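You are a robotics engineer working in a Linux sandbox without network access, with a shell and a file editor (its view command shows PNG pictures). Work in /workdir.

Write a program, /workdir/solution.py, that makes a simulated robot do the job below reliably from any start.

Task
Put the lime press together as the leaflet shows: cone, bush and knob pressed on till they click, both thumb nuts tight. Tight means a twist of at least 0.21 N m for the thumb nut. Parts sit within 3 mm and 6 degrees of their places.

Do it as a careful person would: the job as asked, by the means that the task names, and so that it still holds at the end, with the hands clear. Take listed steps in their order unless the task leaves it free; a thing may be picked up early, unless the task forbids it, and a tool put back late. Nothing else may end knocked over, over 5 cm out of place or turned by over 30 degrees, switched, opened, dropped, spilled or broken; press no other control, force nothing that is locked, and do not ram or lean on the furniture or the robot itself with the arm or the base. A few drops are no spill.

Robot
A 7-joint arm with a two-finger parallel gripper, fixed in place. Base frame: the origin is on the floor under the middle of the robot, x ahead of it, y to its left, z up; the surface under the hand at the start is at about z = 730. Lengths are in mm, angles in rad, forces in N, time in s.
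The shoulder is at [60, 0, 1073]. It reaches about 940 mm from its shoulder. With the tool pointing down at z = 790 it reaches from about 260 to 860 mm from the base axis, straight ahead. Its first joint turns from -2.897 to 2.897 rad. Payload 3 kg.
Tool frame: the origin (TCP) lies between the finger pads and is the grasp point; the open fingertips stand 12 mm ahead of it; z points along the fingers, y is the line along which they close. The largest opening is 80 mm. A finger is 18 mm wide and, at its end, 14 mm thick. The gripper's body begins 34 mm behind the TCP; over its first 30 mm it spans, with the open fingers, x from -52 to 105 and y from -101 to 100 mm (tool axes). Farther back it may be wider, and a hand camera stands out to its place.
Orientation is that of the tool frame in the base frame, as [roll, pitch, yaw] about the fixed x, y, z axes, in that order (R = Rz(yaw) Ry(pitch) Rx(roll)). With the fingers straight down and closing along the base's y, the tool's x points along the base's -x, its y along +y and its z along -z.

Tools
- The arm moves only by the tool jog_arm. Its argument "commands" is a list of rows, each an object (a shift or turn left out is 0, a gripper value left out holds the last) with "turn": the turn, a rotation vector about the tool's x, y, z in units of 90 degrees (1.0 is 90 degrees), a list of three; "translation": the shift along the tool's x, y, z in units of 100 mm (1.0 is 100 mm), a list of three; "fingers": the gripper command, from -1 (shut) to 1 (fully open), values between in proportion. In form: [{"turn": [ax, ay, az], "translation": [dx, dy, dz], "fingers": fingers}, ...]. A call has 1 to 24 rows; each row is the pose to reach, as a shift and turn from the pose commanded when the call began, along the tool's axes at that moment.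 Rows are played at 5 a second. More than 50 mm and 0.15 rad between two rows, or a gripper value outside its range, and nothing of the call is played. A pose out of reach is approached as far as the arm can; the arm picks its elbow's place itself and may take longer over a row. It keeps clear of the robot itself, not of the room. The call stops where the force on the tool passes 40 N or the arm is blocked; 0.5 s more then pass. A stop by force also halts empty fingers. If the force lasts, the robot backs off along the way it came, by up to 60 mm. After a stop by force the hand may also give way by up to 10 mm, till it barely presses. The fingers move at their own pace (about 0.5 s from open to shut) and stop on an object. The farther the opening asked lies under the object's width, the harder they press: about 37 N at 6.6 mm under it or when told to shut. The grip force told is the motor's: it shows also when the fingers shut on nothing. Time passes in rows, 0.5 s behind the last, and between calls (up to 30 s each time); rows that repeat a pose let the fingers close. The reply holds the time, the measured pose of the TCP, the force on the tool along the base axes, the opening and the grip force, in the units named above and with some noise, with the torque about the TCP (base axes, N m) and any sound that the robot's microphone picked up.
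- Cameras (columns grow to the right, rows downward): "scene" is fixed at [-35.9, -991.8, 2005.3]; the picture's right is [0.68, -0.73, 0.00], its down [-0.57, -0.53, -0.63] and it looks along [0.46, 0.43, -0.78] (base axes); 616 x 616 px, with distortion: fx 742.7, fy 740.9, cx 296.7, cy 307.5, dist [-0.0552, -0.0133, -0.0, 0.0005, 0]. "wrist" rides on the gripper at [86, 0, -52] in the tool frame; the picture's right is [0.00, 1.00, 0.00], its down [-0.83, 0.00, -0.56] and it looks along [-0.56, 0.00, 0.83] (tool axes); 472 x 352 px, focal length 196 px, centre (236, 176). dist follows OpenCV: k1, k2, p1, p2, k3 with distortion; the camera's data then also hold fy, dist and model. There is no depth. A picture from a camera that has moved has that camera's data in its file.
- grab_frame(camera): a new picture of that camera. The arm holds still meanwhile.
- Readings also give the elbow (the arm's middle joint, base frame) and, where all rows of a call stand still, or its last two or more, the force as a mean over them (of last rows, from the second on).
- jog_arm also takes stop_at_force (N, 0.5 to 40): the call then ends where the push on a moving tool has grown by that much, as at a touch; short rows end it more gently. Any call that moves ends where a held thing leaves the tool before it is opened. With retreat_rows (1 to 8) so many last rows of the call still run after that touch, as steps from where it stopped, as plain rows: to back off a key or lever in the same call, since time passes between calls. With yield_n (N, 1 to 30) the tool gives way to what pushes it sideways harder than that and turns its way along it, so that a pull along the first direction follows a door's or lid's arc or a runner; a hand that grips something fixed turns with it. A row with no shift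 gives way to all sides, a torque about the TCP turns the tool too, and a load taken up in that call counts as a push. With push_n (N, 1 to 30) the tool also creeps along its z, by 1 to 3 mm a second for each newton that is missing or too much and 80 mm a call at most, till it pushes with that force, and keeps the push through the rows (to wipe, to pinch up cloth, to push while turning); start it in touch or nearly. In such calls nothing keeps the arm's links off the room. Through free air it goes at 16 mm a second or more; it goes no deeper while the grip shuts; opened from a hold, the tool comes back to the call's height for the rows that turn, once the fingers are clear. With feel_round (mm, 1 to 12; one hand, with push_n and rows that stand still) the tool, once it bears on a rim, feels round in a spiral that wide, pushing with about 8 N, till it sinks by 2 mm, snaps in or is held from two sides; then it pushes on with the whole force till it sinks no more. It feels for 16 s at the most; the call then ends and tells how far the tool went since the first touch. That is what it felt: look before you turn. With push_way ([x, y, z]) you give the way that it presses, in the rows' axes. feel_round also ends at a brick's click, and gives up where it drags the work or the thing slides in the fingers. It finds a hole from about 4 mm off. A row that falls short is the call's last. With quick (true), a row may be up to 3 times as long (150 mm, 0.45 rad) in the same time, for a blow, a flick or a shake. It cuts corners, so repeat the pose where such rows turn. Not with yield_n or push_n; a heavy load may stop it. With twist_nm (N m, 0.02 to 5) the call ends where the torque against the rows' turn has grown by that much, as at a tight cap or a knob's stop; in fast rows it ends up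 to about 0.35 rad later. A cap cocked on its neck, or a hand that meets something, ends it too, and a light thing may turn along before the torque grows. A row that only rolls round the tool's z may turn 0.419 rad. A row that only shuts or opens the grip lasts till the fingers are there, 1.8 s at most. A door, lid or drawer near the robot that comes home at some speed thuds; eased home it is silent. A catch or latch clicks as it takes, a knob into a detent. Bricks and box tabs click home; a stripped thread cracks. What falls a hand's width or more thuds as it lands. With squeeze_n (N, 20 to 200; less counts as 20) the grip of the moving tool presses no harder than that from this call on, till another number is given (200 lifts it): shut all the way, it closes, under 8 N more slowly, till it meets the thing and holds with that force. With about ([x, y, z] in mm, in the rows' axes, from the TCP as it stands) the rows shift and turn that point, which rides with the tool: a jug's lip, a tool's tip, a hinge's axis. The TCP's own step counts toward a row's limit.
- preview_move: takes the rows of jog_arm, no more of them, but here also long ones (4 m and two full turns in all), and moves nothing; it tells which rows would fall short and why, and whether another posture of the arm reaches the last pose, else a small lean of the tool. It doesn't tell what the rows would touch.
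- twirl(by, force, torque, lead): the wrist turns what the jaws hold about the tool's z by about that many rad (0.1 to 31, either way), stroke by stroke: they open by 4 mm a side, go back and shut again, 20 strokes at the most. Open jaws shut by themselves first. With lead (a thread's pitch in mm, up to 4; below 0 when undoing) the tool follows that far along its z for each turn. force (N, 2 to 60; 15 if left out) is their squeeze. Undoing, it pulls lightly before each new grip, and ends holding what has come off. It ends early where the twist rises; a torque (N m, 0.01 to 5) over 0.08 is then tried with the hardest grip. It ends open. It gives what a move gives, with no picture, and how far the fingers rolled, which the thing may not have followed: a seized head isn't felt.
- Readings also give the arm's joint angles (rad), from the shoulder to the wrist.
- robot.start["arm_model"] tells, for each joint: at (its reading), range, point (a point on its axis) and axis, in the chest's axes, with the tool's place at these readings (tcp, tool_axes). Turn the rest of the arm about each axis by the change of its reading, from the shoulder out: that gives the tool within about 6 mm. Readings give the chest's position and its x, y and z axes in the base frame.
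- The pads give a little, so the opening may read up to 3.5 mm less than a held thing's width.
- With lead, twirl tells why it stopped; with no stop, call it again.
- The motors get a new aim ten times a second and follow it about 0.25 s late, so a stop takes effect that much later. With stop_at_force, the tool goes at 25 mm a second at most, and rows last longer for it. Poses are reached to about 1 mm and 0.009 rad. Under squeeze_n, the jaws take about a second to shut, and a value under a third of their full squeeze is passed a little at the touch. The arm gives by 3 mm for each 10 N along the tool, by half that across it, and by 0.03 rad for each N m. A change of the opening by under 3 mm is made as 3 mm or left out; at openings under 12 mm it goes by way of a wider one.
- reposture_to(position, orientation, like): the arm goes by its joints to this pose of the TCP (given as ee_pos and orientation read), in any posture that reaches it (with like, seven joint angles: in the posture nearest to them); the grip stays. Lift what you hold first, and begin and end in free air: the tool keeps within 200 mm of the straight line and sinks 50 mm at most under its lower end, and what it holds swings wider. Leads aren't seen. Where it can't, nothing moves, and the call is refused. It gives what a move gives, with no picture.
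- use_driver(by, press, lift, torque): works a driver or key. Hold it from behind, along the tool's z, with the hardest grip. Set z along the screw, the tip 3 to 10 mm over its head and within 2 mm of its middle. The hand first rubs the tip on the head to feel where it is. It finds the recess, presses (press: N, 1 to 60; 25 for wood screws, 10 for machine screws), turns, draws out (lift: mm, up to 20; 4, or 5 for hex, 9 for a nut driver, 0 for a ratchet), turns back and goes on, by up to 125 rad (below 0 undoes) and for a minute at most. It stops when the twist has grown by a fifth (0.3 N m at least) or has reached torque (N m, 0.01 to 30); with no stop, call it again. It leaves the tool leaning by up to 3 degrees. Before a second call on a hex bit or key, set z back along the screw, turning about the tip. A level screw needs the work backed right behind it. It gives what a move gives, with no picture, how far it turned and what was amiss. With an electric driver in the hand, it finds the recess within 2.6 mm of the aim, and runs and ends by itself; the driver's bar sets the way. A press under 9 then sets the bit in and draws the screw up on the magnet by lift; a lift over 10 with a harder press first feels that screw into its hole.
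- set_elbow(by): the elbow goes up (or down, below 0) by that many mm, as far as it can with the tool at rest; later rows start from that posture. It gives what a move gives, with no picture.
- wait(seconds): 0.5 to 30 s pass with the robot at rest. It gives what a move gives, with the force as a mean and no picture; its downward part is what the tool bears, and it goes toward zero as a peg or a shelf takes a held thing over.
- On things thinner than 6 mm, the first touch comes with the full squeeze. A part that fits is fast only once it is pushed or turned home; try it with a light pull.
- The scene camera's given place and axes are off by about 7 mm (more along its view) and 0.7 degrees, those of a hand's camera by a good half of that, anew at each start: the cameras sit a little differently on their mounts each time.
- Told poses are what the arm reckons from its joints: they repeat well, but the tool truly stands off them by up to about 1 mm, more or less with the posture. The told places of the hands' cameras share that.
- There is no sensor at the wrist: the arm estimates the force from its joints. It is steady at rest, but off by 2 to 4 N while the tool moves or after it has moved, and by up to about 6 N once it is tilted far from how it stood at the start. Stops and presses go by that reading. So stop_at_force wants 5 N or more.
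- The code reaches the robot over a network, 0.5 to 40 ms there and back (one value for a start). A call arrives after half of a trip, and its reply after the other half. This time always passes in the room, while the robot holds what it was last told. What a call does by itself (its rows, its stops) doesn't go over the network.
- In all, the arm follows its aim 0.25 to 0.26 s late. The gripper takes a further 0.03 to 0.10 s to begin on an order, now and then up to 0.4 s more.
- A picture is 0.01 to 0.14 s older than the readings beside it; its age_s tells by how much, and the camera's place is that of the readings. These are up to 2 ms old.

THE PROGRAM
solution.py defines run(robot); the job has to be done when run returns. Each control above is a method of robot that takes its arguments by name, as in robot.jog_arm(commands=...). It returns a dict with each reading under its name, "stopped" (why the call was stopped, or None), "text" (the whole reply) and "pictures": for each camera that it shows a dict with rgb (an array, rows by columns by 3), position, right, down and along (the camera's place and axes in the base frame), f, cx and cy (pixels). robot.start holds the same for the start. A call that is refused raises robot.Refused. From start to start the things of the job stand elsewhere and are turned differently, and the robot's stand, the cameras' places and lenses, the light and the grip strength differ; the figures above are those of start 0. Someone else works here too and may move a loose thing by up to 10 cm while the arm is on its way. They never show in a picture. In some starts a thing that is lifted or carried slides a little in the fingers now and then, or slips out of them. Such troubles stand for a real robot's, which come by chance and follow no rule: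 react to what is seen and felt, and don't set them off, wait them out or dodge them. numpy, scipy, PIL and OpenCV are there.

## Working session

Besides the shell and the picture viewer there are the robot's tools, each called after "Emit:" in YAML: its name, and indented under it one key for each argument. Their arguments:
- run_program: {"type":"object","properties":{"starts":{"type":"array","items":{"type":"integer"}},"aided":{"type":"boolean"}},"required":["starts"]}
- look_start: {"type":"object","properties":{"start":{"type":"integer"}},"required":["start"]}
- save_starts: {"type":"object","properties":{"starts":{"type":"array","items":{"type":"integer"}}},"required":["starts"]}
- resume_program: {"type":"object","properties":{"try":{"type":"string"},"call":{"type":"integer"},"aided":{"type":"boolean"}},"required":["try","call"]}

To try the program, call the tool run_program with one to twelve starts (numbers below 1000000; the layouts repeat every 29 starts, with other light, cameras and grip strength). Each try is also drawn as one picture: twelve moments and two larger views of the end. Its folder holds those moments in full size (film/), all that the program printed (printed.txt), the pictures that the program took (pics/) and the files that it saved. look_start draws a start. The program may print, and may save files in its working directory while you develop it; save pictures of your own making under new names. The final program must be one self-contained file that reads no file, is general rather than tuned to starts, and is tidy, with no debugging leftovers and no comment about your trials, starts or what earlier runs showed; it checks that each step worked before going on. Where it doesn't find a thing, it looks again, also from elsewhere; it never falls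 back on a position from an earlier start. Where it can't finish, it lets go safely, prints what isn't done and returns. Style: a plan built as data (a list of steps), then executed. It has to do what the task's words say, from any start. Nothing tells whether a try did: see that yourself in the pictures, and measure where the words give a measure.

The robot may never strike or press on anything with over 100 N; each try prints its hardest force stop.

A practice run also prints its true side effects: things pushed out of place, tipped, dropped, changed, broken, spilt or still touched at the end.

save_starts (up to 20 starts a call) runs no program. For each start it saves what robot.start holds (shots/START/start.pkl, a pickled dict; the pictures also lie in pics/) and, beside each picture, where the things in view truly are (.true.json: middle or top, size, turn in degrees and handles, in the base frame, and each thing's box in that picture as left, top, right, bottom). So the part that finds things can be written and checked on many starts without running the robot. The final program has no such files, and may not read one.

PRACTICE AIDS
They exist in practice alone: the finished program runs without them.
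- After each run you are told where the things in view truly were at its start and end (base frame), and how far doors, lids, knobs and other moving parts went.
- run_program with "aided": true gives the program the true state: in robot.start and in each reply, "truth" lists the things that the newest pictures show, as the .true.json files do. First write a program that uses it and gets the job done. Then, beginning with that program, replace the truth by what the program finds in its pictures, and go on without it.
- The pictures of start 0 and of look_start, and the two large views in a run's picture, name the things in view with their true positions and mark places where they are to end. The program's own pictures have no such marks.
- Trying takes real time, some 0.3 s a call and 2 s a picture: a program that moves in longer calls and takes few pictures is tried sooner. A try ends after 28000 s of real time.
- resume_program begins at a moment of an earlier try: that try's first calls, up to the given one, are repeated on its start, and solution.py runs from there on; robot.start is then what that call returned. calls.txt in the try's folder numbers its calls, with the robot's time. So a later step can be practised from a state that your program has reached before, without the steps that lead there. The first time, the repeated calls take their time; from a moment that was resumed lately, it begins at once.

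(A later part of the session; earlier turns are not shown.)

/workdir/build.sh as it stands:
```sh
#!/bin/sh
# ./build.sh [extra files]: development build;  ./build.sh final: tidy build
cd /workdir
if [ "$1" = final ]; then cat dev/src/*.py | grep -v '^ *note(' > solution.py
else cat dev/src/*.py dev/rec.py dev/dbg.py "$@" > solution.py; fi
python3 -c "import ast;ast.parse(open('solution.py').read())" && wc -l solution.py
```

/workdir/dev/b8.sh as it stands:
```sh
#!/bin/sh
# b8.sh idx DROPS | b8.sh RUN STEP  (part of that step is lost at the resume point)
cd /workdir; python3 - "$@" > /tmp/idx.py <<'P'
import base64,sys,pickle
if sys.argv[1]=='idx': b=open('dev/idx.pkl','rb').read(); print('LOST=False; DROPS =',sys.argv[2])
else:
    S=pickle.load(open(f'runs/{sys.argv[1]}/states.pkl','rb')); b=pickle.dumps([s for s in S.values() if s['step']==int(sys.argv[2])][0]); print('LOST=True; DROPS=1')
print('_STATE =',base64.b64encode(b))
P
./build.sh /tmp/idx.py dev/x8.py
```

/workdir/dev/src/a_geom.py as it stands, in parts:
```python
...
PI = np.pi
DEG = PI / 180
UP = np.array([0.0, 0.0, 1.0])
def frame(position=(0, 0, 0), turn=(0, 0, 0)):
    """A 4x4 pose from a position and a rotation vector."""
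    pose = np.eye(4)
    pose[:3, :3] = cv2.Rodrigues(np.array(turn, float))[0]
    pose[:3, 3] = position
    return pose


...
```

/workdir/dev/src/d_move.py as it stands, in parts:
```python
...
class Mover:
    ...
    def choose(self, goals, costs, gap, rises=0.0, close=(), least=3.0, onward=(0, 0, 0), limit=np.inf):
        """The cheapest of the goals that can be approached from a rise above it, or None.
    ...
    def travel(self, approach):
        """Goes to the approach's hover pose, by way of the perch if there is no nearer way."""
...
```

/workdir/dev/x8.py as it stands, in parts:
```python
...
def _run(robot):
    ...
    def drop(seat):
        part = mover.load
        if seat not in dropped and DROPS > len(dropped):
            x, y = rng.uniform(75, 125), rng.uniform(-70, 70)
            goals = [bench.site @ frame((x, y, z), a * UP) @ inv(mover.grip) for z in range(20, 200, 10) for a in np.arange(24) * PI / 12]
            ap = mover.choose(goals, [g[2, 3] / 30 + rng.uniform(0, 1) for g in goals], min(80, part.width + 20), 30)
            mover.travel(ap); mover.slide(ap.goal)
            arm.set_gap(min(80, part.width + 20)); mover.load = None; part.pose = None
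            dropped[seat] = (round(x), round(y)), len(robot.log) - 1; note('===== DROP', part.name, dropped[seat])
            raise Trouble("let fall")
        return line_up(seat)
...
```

Emit:
resume_program:
  try: "044_start1023"
  call: 156
  aided: true

```text
start 1023: the program crashed; ended at 270 s after 27 calls; force stops 0; side effects: press bridge is still touched; picture: runs/054_start1023/film.png
truly, at the start (base frame, mm): steel juice cup middle [657.0, 520.0, 772.0], turned 40.0 degrees; pip sieve middle [366.0, 556.0, 754.0], turned -176.0 degrees; plunger middle [347.0, 694.0, 804.0], turned 32.0 degrees; cross bar middle [848.0, 244.0, 748.0], turned 126.0 degrees; ribbed cone middle [253.0, 567.0, 760.0], turned 123.0 degrees; guide bush middle [502.0, 398.0, 752.0], turned 99.0 degrees; thumb nut middle [742.0, 225.0, 750.0], turned -116.0 degrees; thumb nut middle [694.0, 383.0, 750.0], turned -23.0 degrees; push knob middle [526.0, 306.0, 757.0], turned 7.0 degrees
truly, at the end (base frame, mm): steel juice cup middle [589.0, 447.0, 786.0], turned -20.0 degrees; pip sieve middle [588.0, 446.0, 820.0], turned 140.0 degrees; plunger middle [588.0, 447.0, 884.0], turned 2.0 degrees; cross bar middle [795.0, 299.0, 778.0], turned 127.0 degrees; guide bush middle [502.0, 398.0, 752.0], turned 99.0 degrees; thumb nut middle [742.0, 225.0, 750.0], turned -116.0 degrees; thumb nut middle [694.0, 383.0, 750.0], turned -23.0 degrees; push knob middle [526.0, 306.0, 757.0], turned 7.0 degrees; press stand middle [588.0, 447.0, 829.0], turned -45.0 degrees; white board middle [574.0, 433.0, 742.0], turned -45.0 degrees; press leaflet middle [1058.0, -7.0, 863.0], turned -45.0 degrees
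Traceback (most recent call last):
  File "solution.py", line 1884, in run
    try: _run(_R)
         ~~~~^^^^
  File "solution.py", line 1926, in _run
    if not fitter.is_done(action, seat) and not attempt(fitter.perform, action, seat): any(attempt(fitter.recover, seat) for _ in range(3))
                                                ~~~~~~~^^^^^^^^^^^^^^^^^^^^^^^^^^^^^^
  File "solution.py", line 1811, in attempt
    action(*arguments)
    ~~~~~~^^^^^^^^^^^^
  File "solution.py", line 1894, in _snap_perform
    return _perform(self, action, seat)
  File "solution.py", line 1733, in perform
    getattr(self, action)(seat)
    ~~~~~~~~~~~~~~~~~~~~~^^^^^^
  File "solution.py", line 1659, in place
    self.insert(seat)
    ~~~~~~~~~~~^^^^^^
  File "solution.py", line 1606, in insert
    spin, lowest = self.line_up(seat)
                   ~~~~~~~~~~~~^^^^^^
  File "solution.py", line 1916, in drop
    mover.travel(ap); mover.slide(ap.goal)
    ~~~~~~~~~~~~^^^^
  File "solution.py", line 596, in travel
    route = self.route(self.arm.posture, approach.posture, points)
                                         ^^^^^^^^^^^^^^^^
AttributeError: 'NoneType' object has no attribute 'posture'
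```

Emit:
resume_program:
  try: "044_start1016"
  call: 186
  aided: true

```text
start 1016: the program crashed; ended at 284 s after 13 calls; force stops 0; side effects: press bush is still touched; picture: runs/055_start1016/film.png
truly, at the start (base frame, mm): steel juice cup middle [523.0, 636.0, 772.0], turned -64.0 degrees; pip sieve middle [407.0, 498.0, 754.0], turned -163.0 degrees; plunger middle [373.0, 697.0, 804.0], turned 172.0 degrees; cross bar middle [755.0, 328.0, 748.0], turned -26.0 degrees; ribbed cone middle [368.0, 395.0, 760.0], turned -153.0 degrees; guide bush middle [672.0, 176.0, 752.0], turned 149.0 degrees; thumb nut middle [572.0, 291.0, 750.0], turned -132.0 degrees; thumb nut middle [877.0, 223.0, 750.0], turned -86.0 degrees; push knob middle [790.0, 118.0, 757.0], turned 155.0 degrees
truly, at the end (base frame, mm): steel juice cup middle [589.0, 447.0, 786.0], turned -124.0 degrees; guide bush middle [672.0, 177.0, 783.0], turned 149.0 degrees; thumb nut middle [572.0, 291.0, 750.0], turned -132.0 degrees; thumb nut middle [877.0, 223.0, 750.0], turned -86.0 degrees; push knob middle [790.0, 118.0, 757.0], turned 155.0 degrees; white board middle [574.0, 433.0, 742.0], turned -45.0 degrees; press stand middle [588.0, 447.0, 829.0], turned -45.0 degrees; press leaflet middle [1085.0, 14.0, 863.0], turned -46.0 degrees
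Traceback (most recent call last):
  File "solution.py", line 1884, in run
    try: _run(_R)
         ~~~~^^^^
  File "solution.py", line 1926, in _run
    if not fitter.is_done(action, seat) and not attempt(fitter.perform, action, seat): any(attempt(fitter.recover, seat) for _ in range(3))
                                                ~~~~~~~^^^^^^^^^^^^^^^^^^^^^^^^^^^^^^
  File "solution.py", line 1811, in attempt
    action(*arguments)
    ~~~~~~^^^^^^^^^^^^
  File "solution.py", line 1894, in _snap_perform
    return _perform(self, action, seat)
  File "solution.py", line 1733, in perform
    getattr(self, action)(seat)
    ~~~~~~~~~~~~~~~~~~~~~^^^^^^
  File "solution.py", line 1659, in place
    self.insert(seat)
    ~~~~~~~~~~~^^^^^^
  File "solution.py", line 1606, in insert
    spin, lowest = self.line_up(seat)
                   ~~~~~~~~~~~~^^^^^^
  File "solution.py", line 1916, in drop
    mover.travel(ap); mover.slide(ap.goal)
    ~~~~~~~~~~~~^^^^
  File "solution.py", line 596, in travel
    route = self.route(self.arm.posture, approach.posture, points)
                                         ^^^^^^^^^^^^^^^^
AttributeError: 'NoneType' object has no attribute 'posture'
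```

Emit:
resume_program:
  try: "044_start1015"
  call: 27
  aided: true

```text
start 1015: the program ran to its end; ended at 166 s after 86 calls; force stops 0; side effects: none; picture: runs/056_start1015/film.png
truly, at the start (base frame, mm): steel juice cup middle [790.0, 101.0, 772.0], turned -76.0 degrees; pip sieve middle [501.0, -40.0, 754.0], turned -179.0 degrees; plunger middle [785.0, -29.0, 804.0], turned 93.0 degrees; cross bar middle [723.0, -309.0, 748.0], turned 86.0 degrees; ribbed cone middle [569.0, 231.0, 760.0], turned 178.0 degrees; guide bush middle [428.0, -171.0, 740.0], turned -152.0 degrees; thumb nut middle [549.0, -474.0, 750.0], turned -176.0 degrees; thumb nut middle [682.0, -506.0, 750.0], turned -124.0 degrees; push knob middle [518.0, -400.0, 757.0], turned -106.0 degrees; press stand middle [682.0, -100.0, 829.0], turned -90.0 degrees; white board middle [662.0, -100.0, 742.0], turned -90.0 degrees
truly, at the end (base frame, mm): steel juice cup middle [682.0, -101.0, 787.0], turned -92.0 degrees; pip sieve middle [501.0, -40.0, 754.0], turned -179.0 degrees; plunger middle [784.0, -26.0, 804.0], turned 93.0 degrees; cross bar middle [723.0, -309.0, 748.0], turned 86.0 degrees; ribbed cone middle [569.0, 231.0, 760.0], turned 178.0 degrees; guide bush middle [428.0, -171.0, 740.0], turned -152.0 degrees; thumb nut middle [549.0, -474.0, 750.0], turned -176.0 degrees; thumb nut middle [682.0, -506.0, 750.0], turned -124.0 degrees; push knob middle [518.0, -400.0, 757.0], turned -106.0 degrees; press stand middle [682.0, -100.0, 829.0], turned -90.0 degrees; white board middle [662.0, -100.0, 742.0], turned -90.0 degrees
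['cup (113, 35) @19: ok 68']
```

Emit:
resume_program:
  try: "044_start1021"
  call: 238
  aided: true

```text
start 1021: the program ran to its end; ended at 437 s after 58 calls; force stops 0; side effects: none; picture: runs/057_start1021/film.png
truly, at the start (base frame, mm): steel juice cup middle [802.0, -98.0, 772.0], turned 66.0 degrees; pip sieve middle [523.0, 193.0, 754.0], turned 116.0 degrees; plunger middle [754.0, 177.0, 804.0], turned 135.0 degrees; cross bar middle [706.0, -379.0, 748.0], turned -93.0 degrees; ribbed cone middle [523.0, -38.0, 760.0], turned -112.0 degrees; guide bush middle [597.0, -239.0, 752.0], turned 98.0 degrees; thumb nut middle [527.0, -320.0, 750.0], turned 17.0 degrees; thumb nut middle [690.0, -257.0, 750.0], turned 147.0 degrees; push knob middle [502.0, -210.0, 757.0], turned -155.0 degrees; press stand middle [682.0, -50.0, 829.0], turned -90.0 degrees; white board middle [662.0, -50.0, 742.0], turned -90.0 degrees
truly, at the end (base frame, mm): steel juice cup middle [683.0, -50.0, 786.0], turned 66.0 degrees; pip sieve middle [684.0, -50.0, 820.0], turned 117.0 degrees; plunger middle [682.0, -50.0, 884.0], turned 120.0 degrees; cross bar middle [683.0, -50.0, 898.0], turned -90.0 degrees; guide bush middle [683.0, -50.0, 905.0], turned -172.0 degrees; thumb nut middle [682.0, -118.0, 920.0], turned 17.0 degrees; thumb nut middle [788.0, -20.0, 750.0], turned -2.0 degrees; push knob middle [502.0, -210.0, 757.0], turned -155.0 degrees; press stand middle [682.0, -50.0, 829.0], turned -90.0 degrees; white board middle [662.0, -50.0, 742.0], turned -90.0 degrees
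['thumb nut (105, 30) @20: ok 39']
```

Emit:
resume_program:
  try: "044_start1019"
  call: 61
  aided: true

```text
start 1019: the program ran to its end; ended at 378 s after 159 calls; force stops 0; side effects: none; picture: runs/058_start1019/film.png
truly, at the start (base frame, mm): steel juice cup middle [509.0, 570.0, 772.0], turned -79.0 degrees; plunger middle [388.0, 752.0, 804.0], turned 135.0 degrees; cross bar middle [755.0, 314.0, 748.0], turned 158.0 degrees; ribbed cone middle [412.0, 344.0, 760.0], turned -55.0 degrees; guide bush middle [713.0, 120.0, 752.0], turned 8.0 degrees; thumb nut middle [703.0, 239.0, 750.0], turned 45.0 degrees; thumb nut middle [847.0, 223.0, 750.0], turned 133.0 degrees; push knob middle [583.0, 213.0, 757.0], turned -99.0 degrees
truly, at the end (base frame, mm): steel juice cup middle [582.0, 452.0, 786.0], turned -63.0 degrees; pip sieve middle [582.0, 452.0, 820.0], turned -54.0 degrees; plunger middle [388.0, 752.0, 804.0], turned 135.0 degrees; cross bar middle [755.0, 314.0, 748.0], turned 158.0 degrees; ribbed cone middle [411.0, 344.0, 760.0], turned -55.0 degrees; guide bush middle [712.0, 121.0, 752.0], turned 8.0 degrees; thumb nut middle [703.0, 239.0, 750.0], turned 45.0 degrees; thumb nut middle [847.0, 224.0, 750.0], turned 133.0 degrees; push knob middle [583.0, 213.0, 757.0], turned -99.0 degrees; press stand middle [583.0, 452.0, 829.0], turned -44.0 degrees; white board middle [574.0, 433.0, 742.0], turned -45.0 degrees
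['sieve (108, -10) @20: ok 140']
```

```bash
cd /workdir; python3 - <<'E'
s=open('dev/x8.py').read()
a=s.index("            x, y = rng.uniform(75"); b=s.index("            mover.travel(ap)")
s=s[:a]+'''            for _ in range(12):
                x, y = rng.uniform(75, 125), rng.uniform(-60, 60)
                goals = [bench.site @ frame((x, y, z), (0, -l * DEG, 0)) @ frame(turn=a * UP) @ inv(mover.grip) for z in range(20, 260, 15) for a in np.arange(12) * PI / 6 for l in (0, 15)]
                ap = mover.choose(goals, [g[2, 3] / 30 + rng.uniform(0, 1) for g in goals], min(80, part.width + 20), 30)
                if ap: break
'''+s[b:]
open('dev/x8.py','w').write(s)
E
./dev/b8.sh idx 1; grep -v "review\|stock" runs/058_start1019/notes.txt | cut -c1-150 | sed -n 4,40p
```

```text
1934 solution.py
[20] ===== DROP sieve ((108, -10), 20)
[20] ## Trouble: let fall
[31] find sieve 0.67 [671.6 516.5 754.2] t0 (true [671.0, 516.0, 754.0] t0)
[39] sits cup [0.67 0.61] 0.8 [587.1 445.9 785.2] t2 (true [587.0, 447.0, 786.0] t0)
[45] inspect sieve 0.85 [671.1 516.4 754.4] t0 (true [671.0, 516.0, 754.0] t0)
[63] slid [-142.29  141.48    0.  ] True True 13.5 [8.8, -9.5, -1.8] None [  0.7    0.     0.69 -68.    -0.17  60.  ]
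[81] inspect sieve 0.72 [670.1 516.5 753.5] t0 (true [671.0, 517.0, 754.0] t0)
[87] hover 0.89 [0.44 0.69 0.  ] cost 1.73 lean 0
[90] gap 56.4
[93] stage [248.5  572.61 771.4 ] cost 1.63 tilt 0
[121] slid [ 137.06 -135.13    0.  ] True True 13.5 [-6.4, 6.7, -3.2] None [  0.7   -0.     0.69 -68.    -0.17  60.  ]
[136] inspect sieve 0.86 [248.5 573.5 754.3] t0 (true [249.0, 574.0, 754.0] t0)
[139] hover 0.92 [-0.18 -0.05  0.  ] cost 0.11 lean 0
[142] gap 56.7
[147] line up 135 drop 0 cost 0.2
[148] grip [0.37 0.52 0.59 0.59] [ 0.11  0.02 21.54 -0.29] [ 0.1   0.06 24.37 -0.39]
[148] mate 0.57 [-0.14  0.12]
[150] mate 0.32 [-0.57  0.04]
[152] insert [-1.14  0.28] short by 0.3 [0.4, 1.6, 4.0]
[159] sits sieve [0.81 0.83] 1.3 [581.7 451.6 820.2] t1 (true [582.0, 452.0, 820.0] t0)
cpu 51 pics 33 calls 160
```

Emit:
resume_program:
  try: "044_start1023"
  call: 156
  aided: true

```text
start 1023: the program ran to its end; ended at 788 s after 334 calls; force stops 0; side effects: none; picture: runs/059_start1023/film.png
truly, at the start (base frame, mm): steel juice cup middle [657.0, 520.0, 772.0], turned 40.0 degrees; pip sieve middle [366.0, 556.0, 754.0], turned -176.0 degrees; plunger middle [347.0, 694.0, 804.0], turned 32.0 degrees; cross bar middle [848.0, 244.0, 748.0], turned 126.0 degrees; ribbed cone middle [253.0, 567.0, 760.0], turned 123.0 degrees; guide bush middle [502.0, 398.0, 752.0], turned 99.0 degrees; thumb nut middle [742.0, 225.0, 750.0], turned -116.0 degrees; thumb nut middle [694.0, 383.0, 750.0], turned -23.0 degrees; push knob middle [526.0, 306.0, 757.0], turned 7.0 degrees
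truly, at the end (base frame, mm): steel juice cup middle [581.0, 455.0, 786.0], turned -18.0 degrees; pip sieve middle [581.0, 455.0, 820.0], turned 142.0 degrees; plunger middle [581.0, 456.0, 884.0], turned 4.0 degrees; cross bar middle [580.0, 456.0, 898.0], turned 137.0 degrees; guide bush middle [499.0, 400.0, 752.0], turned 99.0 degrees; thumb nut middle [740.0, 228.0, 750.0], turned -116.0 degrees; thumb nut middle [691.0, 386.0, 750.0], turned -23.0 degrees; push knob middle [524.0, 309.0, 757.0], turned 7.0 degrees; press stand middle [581.0, 456.0, 829.0], turned -43.0 degrees; white board middle [572.0, 436.0, 742.0], turned -45.0 degrees
['cross bar (79, -4) @32: ok 303']
```

Emit:
resume_program:
  try: "044_start1016"
  call: 186
  aided: true

```text
start 1016: the program ran to its end; ended at 520 s after 141 calls; force stops 0; side effects: none; picture: runs/060_start1016/film.png
truly, at the start (base frame, mm): steel juice cup middle [523.0, 636.0, 772.0], turned -64.0 degrees; pip sieve middle [407.0, 498.0, 754.0], turned -163.0 degrees; plunger middle [373.0, 697.0, 804.0], turned 172.0 degrees; cross bar middle [755.0, 328.0, 748.0], turned -26.0 degrees; ribbed cone middle [368.0, 395.0, 760.0], turned -153.0 degrees; guide bush middle [672.0, 176.0, 752.0], turned 149.0 degrees; thumb nut middle [572.0, 291.0, 750.0], turned -132.0 degrees; thumb nut middle [877.0, 223.0, 750.0], turned -86.0 degrees; push knob middle [790.0, 118.0, 757.0], turned 155.0 degrees
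truly, at the end (base frame, mm): steel juice cup middle [580.0, 452.0, 786.0], turned -122.0 degrees; pip sieve middle [580.0, 451.0, 820.0], turned -162.0 degrees; plunger middle [579.0, 451.0, 884.0], turned 144.0 degrees; cross bar middle [579.0, 451.0, 898.0], turned -43.0 degrees; guide bush middle [579.0, 451.0, 906.0], turned -15.0 degrees; thumb nut middle [571.0, 291.0, 750.0], turned -132.0 degrees; thumb nut middle [876.0, 224.0, 750.0], turned -86.0 degrees; push knob middle [789.0, 119.0, 757.0], turned 155.0 degrees; press stand middle [579.0, 451.0, 829.0], turned -43.0 degrees; white board middle [573.0, 434.0, 742.0], turned -45.0 degrees
['bush (99, -27) @18: ok 124']
```

Emit:
resume_program:
  try: "044_start1021"
  call: 301
  aided: true

```text
start 1021: the program ran to its end; ended at 1240 s after 309 calls; force stops 0; side effects: none; picture: runs/061_start1021/film.png
truly, at the start (base frame, mm): steel juice cup middle [802.0, -98.0, 772.0], turned 66.0 degrees; pip sieve middle [523.0, 193.0, 754.0], turned 116.0 degrees; plunger middle [754.0, 177.0, 804.0], turned 135.0 degrees; cross bar middle [706.0, -379.0, 748.0], turned -93.0 degrees; ribbed cone middle [523.0, -38.0, 760.0], turned -112.0 degrees; guide bush middle [597.0, -239.0, 752.0], turned 98.0 degrees; thumb nut middle [527.0, -320.0, 750.0], turned 17.0 degrees; thumb nut middle [690.0, -257.0, 750.0], turned 147.0 degrees; push knob middle [502.0, -210.0, 757.0], turned -155.0 degrees; press stand middle [682.0, -50.0, 829.0], turned -90.0 degrees; white board middle [662.0, -50.0, 742.0], turned -90.0 degrees
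truly, at the end (base frame, mm): steel juice cup middle [672.0, -41.0, 786.0], turned 52.0 degrees; pip sieve middle [673.0, -42.0, 820.0], turned 104.0 degrees; plunger middle [672.0, -41.0, 884.0], turned 107.0 degrees; cross bar middle [672.0, -41.0, 898.0], turned -103.0 degrees; guide bush middle [672.0, -41.0, 905.0], turned 175.0 degrees; thumb nut middle [822.0, -148.0, 757.0], turned -95.0 degrees; thumb nut middle [656.0, -107.0, 912.0], turned 59.0 degrees; push knob middle [502.0, -210.0, 757.0], turned -155.0 degrees; press stand middle [671.0, -41.0, 829.0], turned -103.0 degrees; white board middle [662.0, -50.0, 742.0], turned -90.0 degrees
['thumb nut (119, -58) @19: FAIL 264']
```

Emit:
resume_program:
  try: "044_start1018"
  call: 449
  aided: true

```text
start 1018: the program ran to its end; ended at 1266 s after 197 calls; force stops 0; side effects: none; picture: runs/062_start1018/film.png
truly, at the start (base frame, mm): steel juice cup middle [375.0, 782.0, 772.0], turned -40.0 degrees; pip sieve middle [426.0, 362.0, 754.0], turned -159.0 degrees; plunger middle [341.0, 651.0, 804.0], turned 137.0 degrees; cross bar middle [757.0, 377.0, 748.0], turned 78.0 degrees; ribbed cone middle [312.0, 460.0, 760.0], turned 93.0 degrees; guide bush middle [625.0, 218.0, 752.0], turned -151.0 degrees; thumb nut middle [363.0, 427.0, 750.0], turned 119.0 degrees; thumb nut middle [890.0, 243.0, 750.0], turned -22.0 degrees; push knob middle [749.0, 106.0, 757.0], turned 46.0 degrees; press stand middle [588.0, 447.0, 829.0], turned -45.0 degrees; white board middle [574.0, 433.0, 742.0], turned -45.0 degrees
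truly, at the end (base frame, mm): steel juice cup middle [584.0, 452.0, 786.0], turned -100.0 degrees; pip sieve middle [584.0, 452.0, 820.0], turned -159.0 degrees; plunger middle [584.0, 453.0, 884.0], turned 107.0 degrees; cross bar middle [584.0, 453.0, 898.0], turned 136.0 degrees; guide bush middle [584.0, 453.0, 905.0], turned -150.0 degrees; thumb nut middle [632.0, 405.0, 912.0], turned 62.0 degrees; thumb nut middle [534.0, 500.0, 912.0], turned -150.0 degrees; push knob middle [584.0, 453.0, 954.0], turned -121.0 degrees; press stand middle [583.0, 452.0, 829.0], turned -44.0 degrees; white board middle [574.0, 434.0, 742.0], turned -45.0 degrees
['knob (115, -28) @18: ok 180']
```

```bash
cd /workdir; grep -v "review\|stock\|heard\|hover\|pressing" runs/061_start1021/notes.txt | cut -c1-170 | sed -n 3,70p; echo; grep -v "review\|stock\|heard\|hover\|pressing\|inspect" runs/059_start1023/notes.txt | cut -c1-130 | sed -n 4,40p
```

```text
[19] ===== DROP thumb nut ((119, -58), 19)
[19] ## Trouble: let fall
[29] find thumb nut 0.18 [ 828.6 -146.5  747.3] t0 (true [822.0, -148.0, 757.0] t145)
[33] sits thumb nut [0.03 0.03] 1.3 [679.9  16.2 917.9] t3 (true [682.0, -119.0, 912.0] t0)
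[39] find thumb nut 0.46 [ 821.8 -148.   758.1] t138 (true [822.0, -148.0, 757.0] t145)
[45] inspect thumb nut 0.43 [ 822.8 -148.   757. ] t144 (true [822.0, -148.0, 757.0] t145)
[62] slid [  0.27 112.25   0.  ] True True 13.8 [-1.8, -8.9, -6.7] None [-0.    0.   -0.98 68.   -0.17 60.  ]
[73] track [0.49 0.75] [-4.42 -1.73] -4.15 rough [-4.43 -1.72] [678.35  52.79]
[81] inspect thumb nut 0.19 [ 823.7 -146.9  753.7] t42 (true [822.0, -147.0, 757.0] t145)
[81] find thumb nut 0.2 [743.2  69.5 757.9] t81 (true [673.0, -15.0, 912.0] t0)
[92] find thumb nut 0.39 [ 821.3 -148.3  756. ] t89 (true [822.0, -147.0, 757.0] t145)
[98] inspect thumb nut 0.28 [ 821.6 -147.1  757.2] t139 (true [822.0, -147.0, 757.0] t145)
[98] find thumb nut 0.19 [743.   69.6 758.5] t77 (true [673.0, -15.0, 912.0] t0)
[105] find thumb nut 0.22 [ 821.6 -143.4  755.1] t12 (true [822.0, -147.0, 757.0] t145)
[113] find thumb nut 0.33 [ 824.5 -147.1  752.5] t0 (true [822.0, -147.0, 757.0] t145)
[121] inspect thumb nut 0.26 [ 822.2 -146.8  756.9] t140 (true [822.0, -147.0, 757.0] t145)
[121] find thumb nut 0.2 [740.3  69.8 758.2] t99 (true [673.0, -15.0, 912.0] t0)
[128] find thumb nut 0.2 [ 823.7 -147.4  751.2] t0 (true [822.0, -147.0, 757.0] t145)
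[128] ## Trouble: the thumb nut can't be found
[137] find thumb nut 0.23 [ 847.1 -415.1  765.2] t80 (true [822.0, -147.0, 757.0] t145)
[141] sits thumb nut [0.02 0.02] 1.5 [683.  123.5 916. ] t0 (true [673.0, -15.0, 912.0] t0)
[150] find thumb nut 0.17 [ 306.  -269.1  798. ] t134 (true [673.0, -15.0, 912.0] t0)
[161] find thumb nut 0.4 [ 821.  -147.1  756. ] t88 (true [822.0, -147.0, 757.0] t145)
[167] inspect thumb nut 0.26 [ 820.6 -147.   757.8] t130 (true [822.0, -147.0, 757.0] t145)
[167] find thumb nut 0.13 [ 818.6 -149.6  755. ] t88 (true [822.0, -147.0, 757.0] t145)
[177] find thumb nut 0.17 [ 819.1 -134.9  754.3] t82 (true [822.0, -147.0, 757.0] t145)
[186] find thumb nut 0.36 [ 824.1 -146.8  752.7] t0 (true [822.0, -147.0, 757.0] t145)
[194] inspect thumb nut 0.28 [ 821.7 -147.   757.1] t140 (true [822.0, -147.0, 757.0] t145)
[194] find thumb nut 0.11 [ 820.5 -152.5  747.8] t0 (true [822.0, -147.0, 757.0] t145)
[204] find thumb nut 0.13 [744.2 105.9 746.6] t180 (true [673.0, -15.0, 912.0] t0)
[204] ## Trouble: the thumb nut can't be found
[214] find thumb nut 0.22 [ 820.4 -145.6  755.8] t93 (true [822.0, -147.0, 757.0] t145)
[218] sits thumb nut [0.02 0.02] 2.5 [684.5 125.2 913.6] t2 (true [673.0, -15.0, 912.0] t0)
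[224] find thumb nut 0.2 [ 819.  -136.1  756.4] t85 (true [822.0, -147.0, 757.0] t145)
[234] find thumb nut 0.37 [ 821.7 -149.2  756.3] t93 (true [822.0, -147.0, 757.0] t145)
[240] inspect thumb nut 0.2 [ 817.8 -146.2  757. ] t93 (true [822.0, -147.0, 757.0] t145)
[240] find thumb nut 0.21 [742.9  69.4 758.5] t77 (true [673.0, -15.0, 912.0] t0)
[247] find thumb nut 0.21 [ 818.4 -136.2  756.5] t84 (true [822.0, -147.0, 757.0] t145)
[255] find thumb nut 0.34 [ 823.9 -147.9  753.7] t14 (true [822.0, -147.0, 757.0] t145)
[262] inspect thumb nut 0.25 [ 820.9 -147.3  757.5] t140 (true [822.0, -147.0, 757.0] t145)
[262] find thumb nut 0.12 [ 820.6 -152.   749.2] t0 (true [822.0, -147.0, 757.0] t145)
[269] find thumb nut 0.23 [ 818.  -136.4  756.7] t84 (true [822.0, -147.0, 757.0] t145)
[269] ## Trouble: the thumb nut can't be found
[278] find thumb nut 0.2 [757.  435.5 742.5] t75 (true [673.0, -15.0, 912.0] t0)
[282] sits thumb nut [0.02 0.02] 3.2 [684.1 124.9 914.5] t0 (true [673.0, -15.0, 912.0] t0)
[298] slid [   3.04 -103.57    0.  ] True True 13.5 [1.6, 13.0, -9.1] None [ 0.07  0.   -0.98 68.   -0.17 60.  ]
[309] track [0.32 0.69] [-10.79   3.29] -9.28 rough [-10.78   3.31] [671.91 -40.75]
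cpu 230 pics 94 calls 310

[32] ===== DROP cross bar ((79, -4), 32)
[32] ## Trouble: let fall
[43] find cross bar 0.17 [668.7 533.8 757.3] t0 (true [635.0, 530.0, 761.0] t179)
[47] sits cross bar [0.03 0.03] 0.8 [589.9 447.2 898.3] t2 (true [635.0, 530.0, 761.0] t179)
[53] find cross bar 0.17 [674.1 532.1 761.3] t0 (true [635.0, 530.0, 761.0] t179)
[63] find cross bar 0.14 [679.4 537.  755.2] t0 (true [635.0, 530.0, 761.0] t179)
[71] find cross bar 0.61 [635.2 531.4 760.2] t2 (true [635.0, 530.0, 761.0] t179)
[97] slid [-167.04  166.13    0.  ] True True 13.9 [8.7, -12.6, -1.1] None [  0.49  -0.     0.85 -68.    -0.17  60.  ]
[109] track [0.5 0.6] [3.43 1.01] -2.37 rough [3.37 1.02] [428.92 610.96]
[113] find cross bar 0.64 [479.6 668.3 755.7] t15 (true [480.0, 667.0, 757.0] t165)
[142] slid [ 143.52 -142.75   -0.  ] True True 13.9 [-12.1, 8.2, -2.1] None [  0.46   0.     0.87 -68.    -0.17  60.  ]
[154] track [0.25 0.64] [-5.17  3.53] 6.46 rough [-5.19  3.58] [557.55 475.  ]
[158] find cross bar 0.13 [657.8 553.1 741.9] t63 (true [602.0, 558.0, 756.0] t171)
[166] find cross bar 0.13 [662.9 547.7 751.5] t0 (true [602.0, 558.0, 756.0] t171)
[176] find cross bar 0.61 [602.8 560.9 752.4] t0 (true [602.0, 558.0, 756.0] t171)
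[206] slid [-163.76  162.87    0.  ] True True 13.5 [6.7, -7.6, -4.9] None [  0.33   0.     0.93 -68.    -0.17  60.  ]
[218] track [0.52 0.71] [ 3.7  -2.83] -4.16 rough [ 3.74 -2.74] [403.27 635.06]
[237] draw [ 84.85 -84.85   0.  ] [ 0.93  0.29 -2.08] [-0.2, 0.3, -0.7]
[239] drawn [0.0, 0.4, 7.8] [648.  516.5 768.6] None
[250] draw [-30.61 -73.91   0.  ] [ 0.65  0.15 -2.03] [0.9, 1.3, 0.0]
[252] drawn [1.4, 3.0, 8.2] [628.7 438.5 766.3] None
[263] gap 31.7
[265] grip [0.58 0.64 0.73 0.73] [-0.02  0.   12.87  0.11] [-0.45  0.05 13.61 -0.02]
[266] stage [375.17 446.77 756.64] cost 2.4 tilt 0
[294] slid [ 184.6  -187.85    0.  ] True True 13.9 [-8.5, 6.3, -2.5] None [  0.49   0.     0.85 -68.    -0.17  60.  ]
[305] track [0.7  0.72] [0.2  3.96] 1.6 rough [-0.03  4.26] [580.27 455.73]
[315] gap 31.7
[320] line up -90 drop 9 cost 3.22
[322] grip [0.4  0.58 0.65 0.65] [-0.63  0.05 13.07 -0.11] [-0.6   0.04 16.4  -0.22]
[328] insert [0. 0.] short by -0.2 [0.6, -2.7, -2.8]
[334] sits cross bar [0.72 0.73] 0.9 [579.1 456.2 898.6] t1 (true [580.0, 456.0, 898.0] t180)
cpu 89 pics 77 calls 335
```

```bash
cd /workdir; wc -l dev/src/*.py; ls runs | tail -20
```

```text
  185 dev/src/a_geom.py
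  139 dev/src/b_shapes.py
  154 dev/src/c_arm.py
  166 dev/src/d_move.py
  281 dev/src/e_eye.py
  146 dev/src/f_find.py
  150 dev/src/g_scout.py
  324 dev/src/h_hands.py
  218 dev/src/i_fit.py
   74 dev/src/j_plan.py
 1837 total
048_start1028
048_start1029
048_start1030
048_start1031
048_start1032
049_start1025
049_start1027
050_start1025
051_start1025
052_start1025
053_start1025
054_start1023
055_start1016
056_start1015
057_start1021
058_start1019
059_start1023
060_start1016
061_start1021
062_start1018
```

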